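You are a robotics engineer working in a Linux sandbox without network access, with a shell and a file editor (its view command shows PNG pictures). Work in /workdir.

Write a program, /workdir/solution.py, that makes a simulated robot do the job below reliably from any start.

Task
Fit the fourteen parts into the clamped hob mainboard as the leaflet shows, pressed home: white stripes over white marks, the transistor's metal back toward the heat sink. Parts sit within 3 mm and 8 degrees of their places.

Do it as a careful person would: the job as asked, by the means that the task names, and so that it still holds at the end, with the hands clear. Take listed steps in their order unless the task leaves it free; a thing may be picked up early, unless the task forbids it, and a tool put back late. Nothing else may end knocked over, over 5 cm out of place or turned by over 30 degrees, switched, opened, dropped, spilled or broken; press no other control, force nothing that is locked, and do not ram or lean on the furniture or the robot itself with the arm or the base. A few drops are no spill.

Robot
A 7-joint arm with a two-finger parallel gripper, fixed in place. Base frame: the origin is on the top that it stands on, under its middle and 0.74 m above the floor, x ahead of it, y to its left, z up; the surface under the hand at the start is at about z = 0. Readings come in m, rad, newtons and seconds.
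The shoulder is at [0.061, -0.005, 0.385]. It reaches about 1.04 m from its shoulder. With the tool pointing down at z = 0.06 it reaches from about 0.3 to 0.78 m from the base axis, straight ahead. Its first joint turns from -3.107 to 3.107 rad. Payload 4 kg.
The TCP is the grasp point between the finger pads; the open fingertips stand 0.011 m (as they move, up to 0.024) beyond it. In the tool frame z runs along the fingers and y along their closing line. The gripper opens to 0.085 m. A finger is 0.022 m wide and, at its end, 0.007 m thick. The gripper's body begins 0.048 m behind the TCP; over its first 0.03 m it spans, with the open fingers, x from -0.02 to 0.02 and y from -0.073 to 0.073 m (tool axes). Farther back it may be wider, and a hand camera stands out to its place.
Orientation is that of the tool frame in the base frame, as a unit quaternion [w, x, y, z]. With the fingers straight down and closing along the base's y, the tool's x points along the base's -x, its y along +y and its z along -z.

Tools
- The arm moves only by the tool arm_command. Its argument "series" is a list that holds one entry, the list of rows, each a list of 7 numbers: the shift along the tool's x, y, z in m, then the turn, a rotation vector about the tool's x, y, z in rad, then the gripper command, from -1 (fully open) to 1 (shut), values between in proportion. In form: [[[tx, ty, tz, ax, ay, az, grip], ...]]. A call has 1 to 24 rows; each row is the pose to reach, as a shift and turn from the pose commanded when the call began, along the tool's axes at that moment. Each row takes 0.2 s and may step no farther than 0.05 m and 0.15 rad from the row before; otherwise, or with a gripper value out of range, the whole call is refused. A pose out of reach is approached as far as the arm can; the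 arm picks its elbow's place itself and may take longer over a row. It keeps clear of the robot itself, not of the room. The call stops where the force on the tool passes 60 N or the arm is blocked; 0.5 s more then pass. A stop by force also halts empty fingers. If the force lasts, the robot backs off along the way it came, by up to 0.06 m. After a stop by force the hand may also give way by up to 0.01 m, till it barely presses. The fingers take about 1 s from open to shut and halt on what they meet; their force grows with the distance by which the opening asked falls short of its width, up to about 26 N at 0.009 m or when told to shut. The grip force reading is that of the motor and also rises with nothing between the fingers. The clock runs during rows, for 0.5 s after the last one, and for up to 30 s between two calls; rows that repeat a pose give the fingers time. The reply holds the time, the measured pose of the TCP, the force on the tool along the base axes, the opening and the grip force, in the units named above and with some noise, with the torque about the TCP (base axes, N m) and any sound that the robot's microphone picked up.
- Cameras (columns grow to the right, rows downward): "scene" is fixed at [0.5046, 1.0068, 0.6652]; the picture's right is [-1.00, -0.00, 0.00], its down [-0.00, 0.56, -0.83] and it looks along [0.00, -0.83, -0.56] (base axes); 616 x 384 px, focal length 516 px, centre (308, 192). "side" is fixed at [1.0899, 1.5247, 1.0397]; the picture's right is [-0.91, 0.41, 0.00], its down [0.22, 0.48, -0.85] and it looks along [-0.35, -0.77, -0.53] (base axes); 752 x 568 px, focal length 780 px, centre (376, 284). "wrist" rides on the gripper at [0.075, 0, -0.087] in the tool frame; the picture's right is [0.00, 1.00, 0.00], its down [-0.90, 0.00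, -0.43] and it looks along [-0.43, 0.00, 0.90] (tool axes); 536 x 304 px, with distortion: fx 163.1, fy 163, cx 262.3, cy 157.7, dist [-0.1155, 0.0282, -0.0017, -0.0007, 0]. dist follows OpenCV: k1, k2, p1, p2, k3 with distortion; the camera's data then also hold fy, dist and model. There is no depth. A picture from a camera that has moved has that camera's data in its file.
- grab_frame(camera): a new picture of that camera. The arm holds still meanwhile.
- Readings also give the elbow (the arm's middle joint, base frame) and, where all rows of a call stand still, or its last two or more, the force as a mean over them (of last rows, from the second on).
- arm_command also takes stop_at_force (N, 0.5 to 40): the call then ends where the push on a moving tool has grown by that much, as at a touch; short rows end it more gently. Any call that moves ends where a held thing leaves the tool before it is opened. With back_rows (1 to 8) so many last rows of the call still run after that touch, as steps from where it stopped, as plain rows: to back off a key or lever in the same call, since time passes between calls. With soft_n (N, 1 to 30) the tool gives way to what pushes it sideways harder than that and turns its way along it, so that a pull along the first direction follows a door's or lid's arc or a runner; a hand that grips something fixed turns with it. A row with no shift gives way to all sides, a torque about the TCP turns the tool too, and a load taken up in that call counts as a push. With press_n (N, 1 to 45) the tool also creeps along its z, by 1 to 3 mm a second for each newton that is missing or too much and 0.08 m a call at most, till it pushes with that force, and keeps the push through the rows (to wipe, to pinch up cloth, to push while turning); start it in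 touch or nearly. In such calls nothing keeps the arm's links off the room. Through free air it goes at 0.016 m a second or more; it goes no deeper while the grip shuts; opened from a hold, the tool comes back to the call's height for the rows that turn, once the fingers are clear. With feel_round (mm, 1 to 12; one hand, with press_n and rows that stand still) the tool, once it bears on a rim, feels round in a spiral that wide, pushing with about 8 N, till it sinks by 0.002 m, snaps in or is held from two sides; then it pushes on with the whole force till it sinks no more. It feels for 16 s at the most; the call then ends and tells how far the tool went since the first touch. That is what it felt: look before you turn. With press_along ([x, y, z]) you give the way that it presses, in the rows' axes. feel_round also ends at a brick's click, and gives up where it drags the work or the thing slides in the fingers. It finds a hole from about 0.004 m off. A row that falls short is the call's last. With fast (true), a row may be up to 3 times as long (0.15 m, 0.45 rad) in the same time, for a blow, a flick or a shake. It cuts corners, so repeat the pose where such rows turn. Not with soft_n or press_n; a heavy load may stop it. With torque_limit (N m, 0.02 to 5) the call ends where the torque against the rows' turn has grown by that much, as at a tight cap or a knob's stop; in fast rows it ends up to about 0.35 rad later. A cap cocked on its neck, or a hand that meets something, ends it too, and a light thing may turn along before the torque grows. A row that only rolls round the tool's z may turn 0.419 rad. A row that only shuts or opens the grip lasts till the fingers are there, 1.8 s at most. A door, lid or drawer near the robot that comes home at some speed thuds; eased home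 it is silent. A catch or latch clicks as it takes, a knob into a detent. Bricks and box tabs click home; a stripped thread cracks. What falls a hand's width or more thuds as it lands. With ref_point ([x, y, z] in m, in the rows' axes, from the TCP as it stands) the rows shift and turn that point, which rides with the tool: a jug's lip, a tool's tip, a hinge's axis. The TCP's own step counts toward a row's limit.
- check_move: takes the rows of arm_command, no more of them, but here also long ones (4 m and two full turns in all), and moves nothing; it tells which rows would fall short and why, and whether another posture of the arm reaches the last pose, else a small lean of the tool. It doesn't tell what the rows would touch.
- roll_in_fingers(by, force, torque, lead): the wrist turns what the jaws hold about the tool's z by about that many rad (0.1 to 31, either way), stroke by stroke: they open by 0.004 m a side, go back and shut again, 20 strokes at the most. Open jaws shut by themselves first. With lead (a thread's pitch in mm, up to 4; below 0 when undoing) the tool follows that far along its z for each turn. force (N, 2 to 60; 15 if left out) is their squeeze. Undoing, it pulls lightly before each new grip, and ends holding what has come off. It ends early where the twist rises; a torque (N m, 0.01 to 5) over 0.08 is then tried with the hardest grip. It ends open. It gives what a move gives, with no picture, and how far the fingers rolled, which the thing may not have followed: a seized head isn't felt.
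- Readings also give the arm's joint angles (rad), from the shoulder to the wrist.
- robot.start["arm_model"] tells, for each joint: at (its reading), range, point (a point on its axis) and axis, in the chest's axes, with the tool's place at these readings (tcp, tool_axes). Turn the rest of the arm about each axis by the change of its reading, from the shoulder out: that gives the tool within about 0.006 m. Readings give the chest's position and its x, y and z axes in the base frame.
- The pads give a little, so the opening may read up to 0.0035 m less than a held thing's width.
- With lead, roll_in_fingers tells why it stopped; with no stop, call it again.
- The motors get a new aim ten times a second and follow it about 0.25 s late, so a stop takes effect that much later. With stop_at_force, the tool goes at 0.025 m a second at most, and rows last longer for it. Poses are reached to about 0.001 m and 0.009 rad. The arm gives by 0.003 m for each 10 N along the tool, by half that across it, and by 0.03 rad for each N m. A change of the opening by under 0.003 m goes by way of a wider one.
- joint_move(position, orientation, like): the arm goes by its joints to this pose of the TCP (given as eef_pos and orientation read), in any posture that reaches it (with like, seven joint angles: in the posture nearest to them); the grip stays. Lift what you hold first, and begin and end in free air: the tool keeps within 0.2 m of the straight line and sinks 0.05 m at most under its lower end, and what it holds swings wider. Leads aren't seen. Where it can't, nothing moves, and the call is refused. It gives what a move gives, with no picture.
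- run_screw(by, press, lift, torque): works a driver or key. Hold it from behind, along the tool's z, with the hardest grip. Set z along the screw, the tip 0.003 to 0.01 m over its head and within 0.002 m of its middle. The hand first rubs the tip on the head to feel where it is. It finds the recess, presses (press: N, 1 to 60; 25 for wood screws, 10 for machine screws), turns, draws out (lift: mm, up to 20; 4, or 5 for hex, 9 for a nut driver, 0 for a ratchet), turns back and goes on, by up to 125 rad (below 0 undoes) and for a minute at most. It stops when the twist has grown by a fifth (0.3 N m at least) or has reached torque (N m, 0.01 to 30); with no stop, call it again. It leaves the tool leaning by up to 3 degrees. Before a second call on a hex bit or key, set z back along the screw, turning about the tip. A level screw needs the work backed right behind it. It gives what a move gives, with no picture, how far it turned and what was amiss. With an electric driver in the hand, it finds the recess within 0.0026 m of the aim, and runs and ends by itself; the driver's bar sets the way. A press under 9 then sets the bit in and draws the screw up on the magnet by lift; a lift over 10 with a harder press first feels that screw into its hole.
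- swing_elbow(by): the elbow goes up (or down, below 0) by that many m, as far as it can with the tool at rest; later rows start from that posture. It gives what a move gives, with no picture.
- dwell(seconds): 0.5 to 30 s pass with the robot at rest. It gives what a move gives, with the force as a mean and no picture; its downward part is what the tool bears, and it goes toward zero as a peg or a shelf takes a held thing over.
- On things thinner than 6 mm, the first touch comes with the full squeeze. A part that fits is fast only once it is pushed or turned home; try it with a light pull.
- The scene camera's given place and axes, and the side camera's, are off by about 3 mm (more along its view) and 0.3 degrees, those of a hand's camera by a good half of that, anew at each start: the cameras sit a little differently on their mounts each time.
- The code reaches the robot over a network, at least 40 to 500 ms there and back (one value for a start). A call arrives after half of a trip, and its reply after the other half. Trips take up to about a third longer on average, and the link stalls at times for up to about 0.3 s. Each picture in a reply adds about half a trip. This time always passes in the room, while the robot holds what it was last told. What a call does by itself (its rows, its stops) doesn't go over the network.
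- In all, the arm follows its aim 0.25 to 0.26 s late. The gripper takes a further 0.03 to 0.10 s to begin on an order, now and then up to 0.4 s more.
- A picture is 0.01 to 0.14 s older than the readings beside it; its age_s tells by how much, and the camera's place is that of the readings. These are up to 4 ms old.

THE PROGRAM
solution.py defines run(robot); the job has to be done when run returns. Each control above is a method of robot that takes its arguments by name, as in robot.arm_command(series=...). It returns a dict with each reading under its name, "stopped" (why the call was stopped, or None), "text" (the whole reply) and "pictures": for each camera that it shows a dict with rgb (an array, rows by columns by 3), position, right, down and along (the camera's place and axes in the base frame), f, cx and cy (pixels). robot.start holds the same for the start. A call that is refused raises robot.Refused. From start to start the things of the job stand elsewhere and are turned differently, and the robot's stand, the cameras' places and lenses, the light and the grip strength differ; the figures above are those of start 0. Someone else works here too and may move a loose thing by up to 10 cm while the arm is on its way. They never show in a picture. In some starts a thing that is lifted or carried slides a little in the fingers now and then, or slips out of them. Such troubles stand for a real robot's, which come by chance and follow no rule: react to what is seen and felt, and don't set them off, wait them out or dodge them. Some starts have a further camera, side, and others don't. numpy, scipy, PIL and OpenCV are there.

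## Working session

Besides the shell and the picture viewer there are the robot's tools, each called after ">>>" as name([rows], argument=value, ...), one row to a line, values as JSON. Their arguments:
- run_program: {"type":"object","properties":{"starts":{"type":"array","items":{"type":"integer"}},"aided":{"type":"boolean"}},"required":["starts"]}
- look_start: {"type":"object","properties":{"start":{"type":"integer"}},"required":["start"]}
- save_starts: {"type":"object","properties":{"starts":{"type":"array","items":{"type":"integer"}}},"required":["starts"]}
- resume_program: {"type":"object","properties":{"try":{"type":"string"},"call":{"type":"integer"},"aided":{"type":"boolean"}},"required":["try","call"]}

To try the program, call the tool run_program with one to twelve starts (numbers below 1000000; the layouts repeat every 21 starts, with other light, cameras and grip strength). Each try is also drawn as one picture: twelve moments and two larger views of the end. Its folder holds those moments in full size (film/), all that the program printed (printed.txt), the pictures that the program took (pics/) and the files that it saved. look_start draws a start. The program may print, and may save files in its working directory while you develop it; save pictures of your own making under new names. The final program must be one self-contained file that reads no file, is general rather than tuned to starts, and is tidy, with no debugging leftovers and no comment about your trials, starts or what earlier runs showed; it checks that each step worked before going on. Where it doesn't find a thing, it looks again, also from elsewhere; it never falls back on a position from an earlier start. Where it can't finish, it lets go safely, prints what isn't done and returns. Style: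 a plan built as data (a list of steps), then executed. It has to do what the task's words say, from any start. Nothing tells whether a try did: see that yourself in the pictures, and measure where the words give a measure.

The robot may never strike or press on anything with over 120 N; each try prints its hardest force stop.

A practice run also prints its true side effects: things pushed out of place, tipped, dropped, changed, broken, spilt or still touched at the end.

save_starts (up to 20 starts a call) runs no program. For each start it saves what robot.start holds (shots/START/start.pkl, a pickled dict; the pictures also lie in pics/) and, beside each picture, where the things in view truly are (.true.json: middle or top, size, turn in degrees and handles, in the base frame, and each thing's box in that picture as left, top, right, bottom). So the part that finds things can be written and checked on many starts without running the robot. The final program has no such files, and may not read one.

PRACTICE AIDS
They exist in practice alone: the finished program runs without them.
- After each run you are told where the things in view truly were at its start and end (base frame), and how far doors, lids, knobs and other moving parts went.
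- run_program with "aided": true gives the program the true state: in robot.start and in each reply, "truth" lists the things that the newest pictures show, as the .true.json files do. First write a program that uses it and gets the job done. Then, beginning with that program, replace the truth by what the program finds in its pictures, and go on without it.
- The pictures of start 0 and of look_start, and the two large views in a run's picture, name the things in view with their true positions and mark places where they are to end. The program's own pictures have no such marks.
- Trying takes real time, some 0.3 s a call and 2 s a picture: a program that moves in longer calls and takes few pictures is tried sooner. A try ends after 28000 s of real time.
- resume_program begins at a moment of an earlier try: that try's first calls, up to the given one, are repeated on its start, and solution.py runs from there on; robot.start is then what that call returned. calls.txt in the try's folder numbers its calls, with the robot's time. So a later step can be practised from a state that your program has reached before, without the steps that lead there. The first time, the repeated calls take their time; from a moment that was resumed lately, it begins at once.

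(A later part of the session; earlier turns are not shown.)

View /workdir/v/a.png

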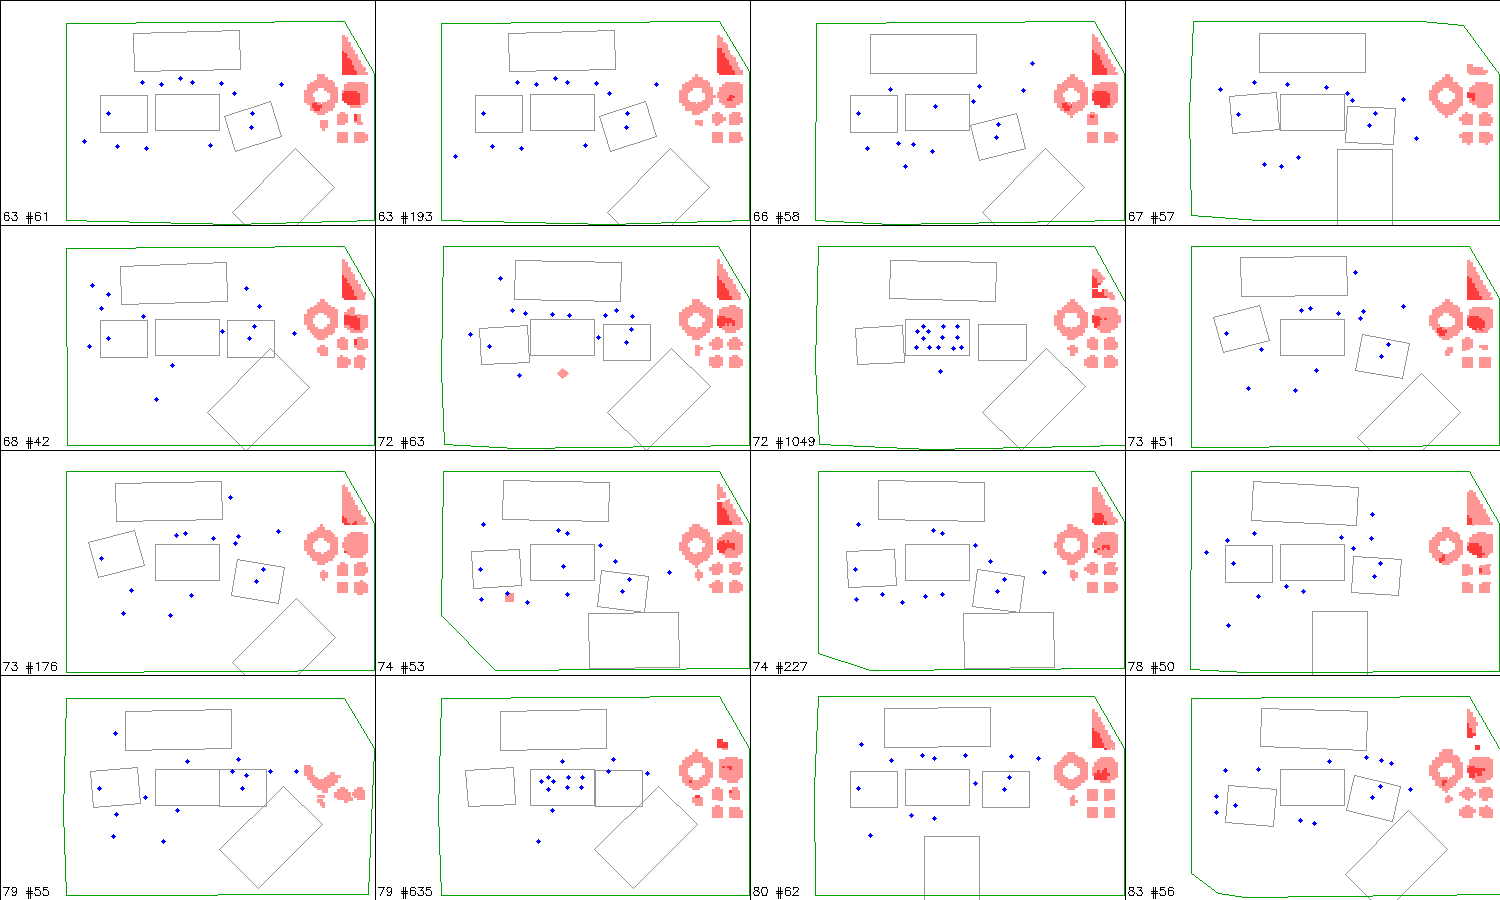

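```bash
cd /workdir && ls && wc -l src/* && cat src/i_job.py
```

```text
__pycache__
build.sh
debug.txt
dev
final.sh
old
pics
runs
shots
solution.py
src
start0
tab.py
up.py
v
    97 src/a_geom.py
   214 src/b_parts.py
   197 src/c_arm.py
   137 src/d_world.py
   217 src/e_board.py
   223 src/f_sight.py
   218 src/g_scene.py
   143 src/g_travel.py
   246 src/h_plan.py
   537 src/i_job.py
  2229 total


# ---------------------------------------------------------------- the job

CLOSE = (0.065, 0.08, 0.1, 0.125, 0.16, 0.2, 0.26)
ATTEMPTS = 14
SURVEYS = 7
LIGHT_PUSH = 2.5
LOW_PART = 8 * MM  # beside a lower part the fingertips go right down to what it lies on


class Trouble(Exception):
    pass


class Job:
    def __init__(self, robot):
        self.robot, self.arm, self.scene = robot, Arm(robot), Scene()
        self.gains, self.mount, self.surveys, self.searches = np.ones(3), np.zeros(6), 0, 0
        self.overview, self.close_ups, self.hover = [], [], 0.0
        self.camera = inverse(self.arm.pose) @ Picture(robot.start['pictures']['wrist'], self.gains).pose

    # ---- getting about

    def bumped(self):
        """Tells whether the hand has met something unknown; it then backs off, and keeps clear of that place."""
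        arm, force = self.arm, np.array(self.arm.reply['force'])
        if np.linalg.norm(force) < 8:
            return False
        x, y, z = arm.pose[:3, 3] + np.cross(force, arm.reply['wrist_torque']) / (force @ force)
        debug('BUMPED', force, x, y, z)
        self.scene.clutter.append((frame(at=(x, y, 0)), np.array([0.015, 0.015, min(z + 0.03, 0.1)])))
        arm.ease_off()
        arm.rise(0.05)
        return True

    def go(self, goal, obstacles, opening=None, load=(), onward=()):
        """Take the tool to the goal, if need be by way of an easy pose high up; tells whether it is there."""
        arm = self.arm
        there = travel(arm, goal, obstacles, opening, load, onward)
        if not there and not arm.stopped and arm.kinematics.postures(goal):
            azimuth, *_, roll = arm.kinematics.bearing(arm.aim)
            easy = max((arm.kinematics.pose([azimuth, 0.42, 0.34, 0, 0, roll + by]) for by in (0, 0.7, -0.7)), key=arm.kinematics.ease)
            debug('REGROUP')
            there = travel(arm, easy, obstacles, None, load) and travel(arm, goal, obstacles, opening, load, onward)
        return not self.bumped() and there

    def approach(self, goal, obstacles, opening=None, load=()):
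        """Bring the tool to rest straight above the goal, clear of everything; gives its height over the goal in mm."""
        arm = self.arm
        points = np.vstack([HAND, finger_points(arm.width if opening is None else opening), np.reshape(load, (-1, 3))])
        hover = obstacles.above(goal, points, 10 * MM)
        self.hover = hover[2, 3]
        if self.hover > 0.4 or not self.go(hover, obstacles, opening, load, [goal]):
            raise Trouble(arm.stopped or 'the arm finds no way there')
        return (self.hover - goal[2, 3]) / MM

    def descend(self, goal, point, heights, force=3):
        """Bring this point of the tool down to these heights over its goal in turn; tells whether nothing was met."""
        for height in heights:
            if not self.arm.steer(shifted(goal, Z * height * MM), point, step=4 * MM, stop_at_force=force):
                return False
        return True

    def ascend(self, beyond=0.0):
        """Go back up to the height of the last approach."""
        self.arm.rise(self.hover + beyond - self.arm.aim[2, 3])

    # ---- looking

    def picture(self, balance=False):
        data = self.robot.grab_frame(camera='wrist')['pictures']['wrist']
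        self.gains = white_balance(data['rgb']) if balance else self.gains
        return tag(Picture(data, self.gains, Thing(hand_solids(self.arm.width), self.arm.pose)).mounted(self.mount), self)

    def look(self, target, direction, radius, distances, cover=0.0, balance=False):
        """A picture of this place in a list, or none; all that is lower than the cover counts as in the way."""
        obstacles = self.scene.obstacles()
        obstacles.table += cover
        goal = viewpoint(self.arm, self.camera, target, unit(direction), radius, distances, obstacles)
        if goal is not None and self.go(goal, obstacles, LOOK_OPENING):
            return [self.picture(balance)]
        debug('NO VIEW' if goal is None else 'NO TRAVEL', target, direction, self.arm.stopped)
        if self.arm.stopped:
            self.arm.rise(0.03)
        return []

    def find_board(self):
        scene, arm = self.scene, self.arm
        data = self.robot.start['pictures']['scene']
        guesses = [pose[:3, 3] for vote, pose in boards_in(Picture(data, white_balance(data['rgb'])), (0.1, 0), 1.6) if vote > 0.55]
        guesses += [arm.kinematics.pose([azimuth, 0.38, 0, 0, 0, 0])[:3, 3] for azimuth in (0, -0.8, -1.6, 0.8, 1.6)]
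        arm.rise(0.34 - arm.aim[2, 3])
        for place in guesses:
            for picture in self.look(place, Z, 0.13, (0.45,), 0.28, balance=True):
                vote, pose = boards_in(picture, place, 0.8)[0]
                debug('board', round(vote, 2), pose[:3, 3])
                if vote > 0.6:
                    scene.board.pose = pose
                    scene.tall.append(Thing([block('any', 3000, 100, 0, 900, y=300)], scene.floor()))
                    return
        raise Trouble('the board is not to be seen')

    def map_table(self):
        """From high up, find the leaflet, the wall and the foam blocks, and look along the table beyond them."""
        scene, self.overview = self.scene, []

        def look_over(places):
            for place in places:
                self.overview += self.look(place, Z, 0.13, (0.42, 0.48), 0.05 if self.surveys else 0.28)

        for places in (((-0.42, 0.05), (0, 0), (0.42, 0.05)), ((0.38, 0.25), (0.3, -0.15), (-0.3, -0.15), (-0.38, 0.25))):
            look_over(apply(scene.floor(), (u, v, 0)) for u, v in places)
            if scene.map_out(self.overview):
                break
        if len(scene.tall) < 3:
            raise Trouble('the table is not to be seen')
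        look_over(filter(scene.on_table, apply(scene.floor(), [0.58 * X, -0.58 * X])))

    def measure_board(self):
        """Find the board's exact place and the camera's mounting error from the holes."""
        scene, holes = self.scene, np.vstack([part.pins + part.seat for part in self.scene.parts])
        for swerve in (0, 1.0, 2.0):
            pictures = self.look(scene.board.pose[:3, 3], Z, 0.09, (0.22, 0.26, 0.3), 0.05)
            for vote, pose in boards_in(pictures[0], scene.board.pose[:3, 3], 0.4)[:1] if pictures else ():
                scene.board.pose = pose if vote > 0.6 else scene.board.pose
            for u, way in ((-0.05, -0.35 * Y), (0.05, 0.4 * X), (0.03, -0.4 * Y), (-0.03, -0.4 * X)):
                direction = scene.board.pose[:3, :3] @ (Z + turn(swerve * Z) @ way)
                pictures += self.look(apply(scene.board.pose, (u, 0, 0)), direction, 0.065, (0.14, 0.17, 0.21), 0.05)
            if len(pictures) > 2:
                board, mount, share = calibrate(pictures, scene.board.pose, holes)
                debug('CAL', board[:3, 3], mount * 1000, share)
                if share > 0.45:
                    scene.board.pose, self.mount, self.close_ups = board, mount, [picture.mounted(mount) for picture in pictures]
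                    return
        raise Trouble("the board's holes are not to be seen")

    def survey(self):
        """Look the table over and find all loose parts anew."""
        scene, pictures = self.scene, list(self.close_ups)
        if self.surveys == SURVEYS:
            return
        if self.surveys:
            self.map_table()
            pictures = [picture for side in (1, -1) for picture in
                        self.look(scene.board.pose[:3, 3], Z + 0.4 * side * turn(self.surveys * Z) @ X, 0.09, (0.18, 0.22, 0.27), 0.05)]
        du, dv, lower = ((0, 0, 0), (0.05, 0.04, 0.04), (-0.05, -0.04, 0.04))[self.surveys % 3]
        self.surveys += 1
        for u, v in ((-0.14, -0.16), (-0.4, -0.16), (-0.4, 0.16), (-0.14, 0.08), (0.14, 0.08), (0.4, 0.16), (0.42, -0.08), (0.14, -0.12)):
            place = apply(scene.floor(), (u + du, v + dv, 0.01))
            pictures += self.look(place, Z, 0.07, np.array([0.21, 0.26, 0.33]) - lower, UNSEEN_HEIGHT * (self.surveys == 1))
        for foam in scene.foams:
            front = turn(0.5 * np.sign(du) * Z) @ -scene.board.pose[:3, 1]
            pictures += self.look(foam.pose[:3, 3], Z + 0.9 * front, 0.07, (0.16, 0.2, 0.25), 0.05)
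        everything = [picture.mounted(self.mount) for picture in self.overview] + pictures
        scene.map_out(everything)
        for part in scene.loose():
            part.lose()
        scene.spot(pictures, scene.loose())
        scene.find_clutter(everything)
        if self.surveys == 1:
            scene.foreign = list(scene.clutter)
        note('survey', self, None, self.overview + pictures)
        debug('   errors', [(part.name, truth_text(scene, part, part.pose)[:28]) for part in scene.parts if part.pose is not None and truth_off(scene, part) > 0.008])
        debug('SURVEY', self.arm.reply['time'], len(pictures), [part.name for part in scene.parts if part.pose is None], len(scene.clutter))

    def search(self, part):
        """Look for a lost part round where it was last, each time from other sides, or else all over the table."""
        if part.lost_at is None:
            self.survey()
        else:
            place, pictures = np.r_[part.lost_at[:2], BOARD_TOP], []
            self.searches += 1
            for lean in (Z, *tube_skin(0.5, [1], 3) @ turn(self.searches * Z)):
                pictures += self.look(place, lean, 0.09, (0.18, 0.22, 0.27), 0.05)
            self.scene.spot(pictures, [part], 0.22, place, (0.4, 0.4), (5, 14, 23, 32) if part.handled else (5,))
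            note('search', self, part, pictures)
        if part.pose is None:
            raise Trouble('it is not to be seen')

    def inspect(self, part):
        """Find the part's exact pose from close by, and correct those of its neighbours."""
        scene, pictures, guess = self.scene, [], None
        if part.pose is None:
            self.search(part)
        side = unit(part.pose[:3, 1 if part.shape != 'rod' and abs(part.pose[2, 2]) > 0.7 else 2] * (1, 1, 0))
        side = np.cross(Z, part.pose[:3, 0]) if part.shape == 'rod' else side
        for directions in ((Z, side, -side), (np.cross(Z, side), np.cross(side, Z))):
            for direction in directions:
                pictures += self.look(apply(part.pose, part.middle), direction + 0.8 * Z, part.radius, CLOSE)
            for _ in range(2):
                place = apply(part.pose, part.middle)
                guess = scene.judge(part, place, pictures, 5)
                if guess is None or guess.fit < 0.12:
                    break
                part.pose = guess.pose
                if np.linalg.norm(apply(part.pose, part.middle) - place) < 8 * MM:
                    break
            debug('inspect', part.name, len(pictures), guess and (round(guess.fit, 2), round(guess.match, 2), round(guess.lead, 3), guess.leaning, pose_text(scene, part, guess.pose), truth_text(scene, part, guess.pose)))
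            note('inspect', self, part, pictures)
            if guess is None or guess.fit < 0.12 or guess.match > 0.4 and guess.lead > part.lead and len(pictures) > 2:
                break
        place = apply(part.pose, part.middle)
        tracked = part.handled and part.lost_at is None
        if guess is None or min(guess.fit, guess.match) < 0.21 * part.plainness \
                or guess.match < 0.45 and not tracked and scene.mistaken(part, guess, pictures):
            part.lose(place if part.lost_at is None else None)
            part.missed.append(place)
            raise Trouble('it is not where it seemed to be')
        scene.confirm(part)
        doubtful = [other for other in scene.loose() if other is not part and (other.pose is None or gap(other.pose, part.pose)[0] < 0.13)]
        for other in scene.loose_near(part.pose, part, 0.06):
            better = scene.judge(other, apply(other.pose, other.middle), pictures, 3)
            if better and better.fit > 0.3:
                other.pose, doubtful = better.pose, [rest for rest in doubtful if rest is not other]
        before = [other.pose for other in doubtful]
        scene.spot(pictures, doubtful, 0.33, place, (0.14, 0.14))
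        [debug('RELOCATED', other.name, pose_text(scene, other, other.pose), truth_text(scene, other, other.pose)) for other, pose in zip(doubtful, before) if other.pose is not pose]
        return guess

    # ---- handling

    def pick(self, part, move):
        """Take the part up; gives its pose in the tool's frame."""
        arm, grip, goal = self.arm, move.grip, move.source @ move.grip.hand
        opening, tips = min(grip.width + 2 * move.play, STROKE), Z * fingertip(grip.width)
        heights, closing = apply(move.source, part.hull)[:, 2], part.pose[:3, :3] @ grip.hand[:3, 1]
        depth = heights.max() - apply(goal, tips)[2]
        entry = shifted(goal, -depth * closing[2] * closing * (1, 1, 0))  # the fingers go in along a tilted part's faces
        height = self.approach(entry, self.scene.obstacles(), opening)
        match = self.scene.match(part, part.pose, [self.picture()])
        debug('hover', match, arm.width, opening)
        part.doubted = match is not None and match < 0.05 and not part.doubted
        if part.doubted:
            raise Trouble('it has been moved')
        part.fumbles += 1
        slanting = gap(entry, goal)[0] > 2 * MM
        if self.descend(entry, tips, [min(height - 5, depth / MM) if slanting else height - 5]):
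            self.descend(goal, tips, (3, 0))
        if arm.pose[2, 3] > goal[2, 3] + 3 * MM:
            debug('early', (arm.pose[:3, 3] - goal[:3, 3]) * 1000, arm.force)
            self.ascend()
            raise Trouble('the fingers met something')
        if not arm.stopped and np.linalg.norm(arm.miss(goal, tips)) > 0.6 * MM:
            self.descend(goal, tips, [0])
        if np.ptp(heights) < LOW_PART:
            if not arm.stopped:
                arm.move(shifted(arm.aim, -3.5 * MM * Z), step=0.5 * MM, stop_at_force=2)
            arm.ease_off()
        arm.open_to(0, wait=1)
        arm.snapped, part.handled = False, True
        off = inverse(goal) @ arm.pose
        debug('shut', arm.width, grip.width, off[:3, 3] * 1000, arm.force)
        if not -3.5 * MM - PIN * abs(grip.hand[2, 1]) < arm.width - grip.width < 3 * MM:
            arm.open_to(max(opening, arm.width + 4 * MM))
            self.ascend()
            raise Trouble('the fingers did not shut on it as they should')
        self.ascend()
        part.fumbles *= arm.width < 1.5 * MM
        return inverse(grip.hand @ frame(turn(turn_vector(off[:3, :3]) * Y), off[:3, 3] * (1, 0, 1)))

    def carry(self, part, held, pose):
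        """Bring the held part to rest above this pose; gives the tool's pose for it."""
        self.check_hold(part)
        goal = pose @ inverse(held)
        try:
            self.approach(goal, self.scene.obstacles([part]), load=apply(held, part.skin))
        finally:
            self.check_hold(part)
        return goal

    def holding(self):
        return self.arm.grip == 1 and self.arm.width > 1.5 * MM and 'left the tool' not in str(self.arm.stopped)

    def check_hold(self, part):
        if not self.holding():
            part.lose(self.arm.pose[:3, 3])
            self.arm.open_to(LOOK_OPENING)
            self.arm.rise(0.02)
            raise Trouble('it slipped out of the fingers')

    def let_go(self, play):
        arm = self.arm
        arm.ease_off(LIGHT_PUSH if arm.snapped else 0.5)
        arm.open_to(min(arm.width + 2 * play + MM, STROKE))
        self.ascend(3 * MM)

    def set_down(self, part, held, move):
        goal = self.carry(part, held, move.goal)
        if self.descend(goal, apply(held, part.middle), [2], 2):
            self.arm.move(shifted(self.arm.aim, -12 * MM * Z), step=MM, rest=0, stop_at_force=2)
        debug('down', (self.arm.pose[:3, 3] - goal[:3, 3]) * 1000, self.arm.force, self.arm.stopped)
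        part.pose = self.arm.pose @ held
        self.let_go(PLAY)

    def lay_down(self, part):
        """Lower the held part onto whatever is under it."""
        arm = self.arm
        self.hover = arm.aim[2, 3]
        arm.move(shifted(arm.aim, -self.hover * Z), step=4 * MM, rest=0, stop_at_force=2)
        part.lose(arm.pose[:3, 3])
        self.let_go(PLAY)

    def slide(self, way, reach):
        """Slide the pins lightly over the board for this far; tells 'sank' or 'held' if that befalls them first."""
        arm = self.arm
        start, level = arm.pose[:3, 3] @ way, arm.pose[2, 3]
        for _ in range(4 + int(reach / MM)):
            arm.press(LIGHT_PUSH, 4, 1.1 * MM * way)
            level = max(level, arm.pose[2, 3])
            debug('  slide', (-arm.miss(*self.dbg[:2]) * 1000 @ self.dbg[2]).round(1), (arm.force @ self.dbg[2]).round(1), arm.reply['wrist_torque'][2])
            if arm.snapped or level - arm.pose[2, 3] > 0.9 * MM:
                return 'sank'
            if arm.pose[:3, 3] @ way - start > reach:
                break
            if -arm.force @ way > 1.6 + 0.45 * arm.force[2]:
                return 'held'
        return None

    def caught(self, across, rim):
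        """Press on the pins; tells whether they snap home, or stand under this height and are held from both sides."""
        arm = self.arm
        for _ in range(3):
            arm.ease_off(LIGHT_PUSH)
            if arm.snapped or arm.press(9):
                return True
            debug('pressed', (-arm.miss(*self.dbg[:2]) * 1000 @ self.dbg[2]).round(1), (arm.force @ self.dbg[2]).round(1), arm.reply['wrist_torque'][2], arm.snapped)
            low = arm.pose[2, 3] < rim
            arm.ease_off(LIGHT_PUSH)
            felt = self.slide(across, 1.8 * MM)
            if felt == 'held':
                felt = self.slide(-across, 1.9 * MM)
            if felt != 'sank':
                return felt == 'held' and low
        return False

    def feel_holes(self, home, pins, firm):
        """Set the pins down where their holes should be, and feel round for them; tells whether they are in."""
        arm, across = self.arm, unit(home[:3, 1] * (1, 1, 0))
        ahead = np.cross(Z, across)
        self.dbg = home, pins, np.c_[across, ahead, Z]
        if self.descend(home, pins, (max(-arm.miss(home, pins)[2] / MM, 13), 9)):
            arm.move(shifted(arm.aim, -10 * MM * Z), step=0.7 * MM, rest=0, stop_at_force=2.5)
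        debug('touch', (-arm.miss(*self.dbg[:2]) * 1000 @ self.dbg[2]).round(1), bool(arm.stopped))
        rim = arm.pose[2, 3] + max(arm.miss(home, pins)[2] + 7.3 * MM, -MM)
        if firm and (arm.press(9) or arm.press(12, 3, feel_round=4)):
            debug('firm', (-arm.miss(*self.dbg[:2]) * 1000 @ self.dbg[2]).round(1), arm.reply['text'].split('time:')[0][:150])
            return True
        if self.caught(across, rim):
            return True
        for place in (0 * ahead, 4 * MM * ahead, -4 * MM * ahead):
            way = (arm.miss(home, pins) + place) * (1, 1, 0)
            if self.slide(unit(way), np.linalg.norm(way) - 0.5 * MM) and self.caught(across, rim):
                return True
        return False

    def push_home(self, part, seat):
        """Press the part that stands in its holes or on its clips home with the shut fingertips."""
        arm = self.arm
        home, tip = Planner(self.scene, arm.kinematics, part).pressing(seat, arm.aim)
        height = self.approach(home, self.scene.obstacles(), 0)
        if self.descend(home, tip, (height, -arm.miss(home, tip)[2] / MM - 6)):
            arm.move(shifted(arm.aim, Z * arm.miss(home, tip)[2]), step=MM, rest=0, stop_at_force=2.5)
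        debug('top touch', (-arm.miss(home, tip) * 1000).round(1), bool(arm.stopped), round(np.arccos(-home[2, 2]) / DEG))
        for force, options in ((10, {}), (14, {'feel_round': 1.5}), (22, {}), (30, {})) if arm.stopped else ():
            if not arm.snapped and arm.miss(home, tip)[2] < MM:
                arm.press(force, **options)
                debug('top press', force, (-arm.miss(home, tip) * 1000).round(1), arm.force, arm.snapped)
        self.ascend()

    def finish(self, part, seat):
        """Press the released part home unless it has snapped in already."""
        if not self.arm.snapped:
            self.push_home(part, seat)
        if not self.arm.snapped:
            raise Trouble('it did not snap home')
        part.pose, part.fitted = seat, True

    def plug_in(self, part, held, move):
        """Feel the pins into their holes and press the part home."""
        arm, seat, pins = self.arm, move.goal, apply(held, -PIN * Z)
        home = self.carry(part, held, seat)
        inhand(self, part, held)
        if not self.feel_holes(home, pins, move.grip.hold > 2.2):
            arm.ease_off()
            self.ascend(3 * MM)
            inhand(self, part, held)
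            raise Trouble('the pins do not find their holes')
        part.pose = shifted(seat, Z * PIN * (not arm.snapped))
        self.let_go(TIGHT_PLAY)
        self.finish(part, seat)

    def clip_in(self, part, held, move):
        """Lay the fuse on its clips and press it in."""
        arm, over = self.arm, move.goal
        goal = self.carry(part, held, over)
        if self.descend(goal, apply(held, part.middle), (7, 4, 3)):
            arm.move(shifted(arm.aim, -8 * MM * Z), step=MM, rest=0, stop_at_force=2)
        debug('on clips', (arm.pose[:3, 3] - goal[:3, 3]) * 1000, arm.force)
        part.pose = shifted(over, -2 * MM * Z)
        self.let_go(TIGHT_PLAY)
        self.finish(part, shifted(self.scene.seats(part)[0], 2 * MM * Z))

    def transfer(self, part, move, finish):
        """Pick the part up and finish with it; if that fails, it goes back to where it was."""
        origin = part.pose
        debug('move', part.name, finish.__name__, round(move.score, 1), round(move.grip.hold, 1), move.grip.width, move.play, (move.grip.hand[:3, :3]).round(1)[:, 1:].T.tolist(), pose_text(self.scene, part, move.goal))
        part.failed.append(move.grip.hand[:3, :3])
        held = self.pick(part, move)
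        try:
            finish(part, held, move)
        except Trouble:
            if self.holding():
                self.set_down(part, held, replace(move, goal=origin))
            raise
        finally:
            if self.holding():
                self.lay_down(part)
        part.failed.pop()

    def work_loose(self, part, inward):
        """A part that sticks in a foam block's edge would lift the block; tip it slowly over onto the block instead."""
        arm = self.arm
        side = max((X, -X, Y, -Y), key=lambda side: part.pose[:3, :3] @ side @ inward)
        inward, width = unit(part.pose[:3, :3] @ side * (1, 1, 0)), abs(np.cross(Z, side) @ part.size)
        pivot = np.r_[apply(part.pose, part.middle)[:2], FOAM_TOP + MM] + inward * abs(side @ part.size) / 2
        axis, corner = np.cross(Z, inward), np.array([-PAD / 2, 0, fingertip(width)])
        R = turn(13 * DEG * axis) @ np.stack([-inward, axis, -Z], 1)
        for deeper in (1, 4, 8, 10):
            goal = frame(R, pivot + 3 * MM * Z + deeper * MM * inward - R @ corner)
            height = self.approach(goal, self.scene.obstacles(), width + 2 * PLAY + MM)
            if self.descend(goal, corner, (height, 4, 0)):
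                arm.open_to(0, wait=1)
                for _ in range(4 * (abs(arm.width - width) < 3 * MM)):
                    poses = [turned(arm.aim, angle * DEG * axis, pivot) for angle in np.linspace(0, 8, 22)]
                    arm.follow(poses, press_n=5, press_along=(-arm.aim[2, :3]).tolist())
                    debug('tipping', TRUTH.get(TN[part.name]), arm.reply['wrist_torque'])
            self.let_go(PLAY)
        part.pose = turned(part.pose, 90 * DEG * axis, pivot)

    def nudge(self, part):
        """Push a part that is hemmed in gently toward more room."""
        arm, push = self.arm, Planner(self.scene, self.arm.kinematics, part).pushing()
        if push is None:
            raise Trouble('the fingers find no hold on it')
        start, shift = push
        debug('nudge', part.name, pose_text(self.scene, part, part.pose), shift @ self.scene.board.pose[:3, :3] * 1000, start[2, 3] - fingertip(0))
        part.failed.append(part.pose[:3, :3].T @ start[:3, :3])
        part.fumbles, height = 0, self.approach(start, self.scene.obstacles(), 0)
        self.descend(start, Z * fingertip(0), (height, 3, 0))
        origin = arm.pose[:3, 3]
        arm.move(shifted(arm.aim, shift), step=4 * MM, stop_at_force=6)
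        part.pose = shifted(part.pose, 0.85 * (arm.pose[:3, 3] - origin) * (1, 1, 0))
        debug('nudged', (arm.pose[:3, 3] - origin) * 1000, arm.force)
        arm.move(shifted(arm.aim, -3 * MM * unit(shift)), rest=0)
        self.ascend(0.01)

    def set_aside(self, part, on_side=False):
        move = Planner(self.scene, self.arm.kinematics, part).staging(on_side)
        if move:
            self.transfer(part, move, self.set_down)
            part.failed = []
            part.rested.append(move.goal[2, :3])
        return move is not None

    def in_the_way(self, part):
        """The loose parts near this one's seat, and those on the board that would be hemmed in later."""
        scene = self.scene
        strays = [other for other in scene.loose() if other is not part and scene.on_board(other) and len(other.failed) < 2]
        return scene.loose_near(scene.seats(part)[0], part, 14 * MM) + strays

    def advance(self, part):
        """Bring the part one move nearer to being fitted."""
        scene, seat = self.scene, self.scene.seats(part)[0]
        for other in self.in_the_way(part)[:1]:
            self.inspect(other)
            if other in self.in_the_way(part) and self.set_aside(other):
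                return
        guess = self.inspect(part)
        if (inward := scene.edge_holding(part)) is not None:
            return self.work_loose(part, inward)
        if part.fumbles > 1 and not scene.in_foam(part):
            return self.nudge(part)
        blind = part.shape == 'can' and part.pose[2, 2] > 0.9 and guess.lead < 0.02
        askew = guess.leaning and (abs(part.pose[2, 0]) > 0.1 or part.shape == 'can')
        planner = Planner(scene, self.arm.kinematics, part)
        moves = [] if askew or blind else planner.fittings(part.pose, planner.obstacles)
        unsure = scene.on_board(part) and guess.lead < 2 * part.lead or len(part.failed) % 3 == 2 and not scene.in_foam(part)
        if (unsure or not moves or moves[0].score < 6) and self.set_aside(part, blind):
            return
        if moves:
            return self.transfer(part, moves[0], self.clip_in if part.shape == 'rod' else self.plug_in)
        for other in scene.loose_near(part.pose, part, 0.05) + scene.loose_near(seat, part, 0.05):
            self.inspect(other)
            if self.set_aside(other):
                return
        self.nudge(part)

    def fit(self, part):
        troubles = 0
        for _ in range(ATTEMPTS):
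            if part.fitted:
                return
            debug('=====', part.name, self.arm.reply['time'])
            try:
                self.advance(part)
            except Exception as trouble:
                print(f'{part.name}: {trouble}; trying again')
                debug('TROUBLE', trouble, '' if isinstance(trouble, Trouble) else traceback.format_exc())
                troubles += 1
                if troubles % 4 == 0:
                    self.survey()
        if not part.fitted:
            raise Trouble(f'the {part.name} is not fitted')

    def withdraw(self):
        self.arm.rise(0.16 - self.arm.aim[2, 3])


def run(robot):
    job = Job(robot)
    parts = job.scene.parts
    plan = [  # each step with what it acts on; a part that resists gets a second turn at the end
        (job.find_board,), (job.map_table,), (job.measure_board,), (job.survey,),
        *[(job.fit, part) for part in parts + parts],
    ]
    for action, *arguments in plan:
        try:
            action(*arguments)
        except Exception as trouble:
            print(f'Not done: {trouble}')
            debug('NOT DONE', trouble, '' if isinstance(trouble, Trouble) else traceback.format_exc())
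            if action != job.fit:
                break
    job.withdraw()
    missing = [part.name for part in parts if not part.fitted]
    print('Not fitted: ' + ', '.join(missing) if missing else 'All fourteen parts are fitted.')
```

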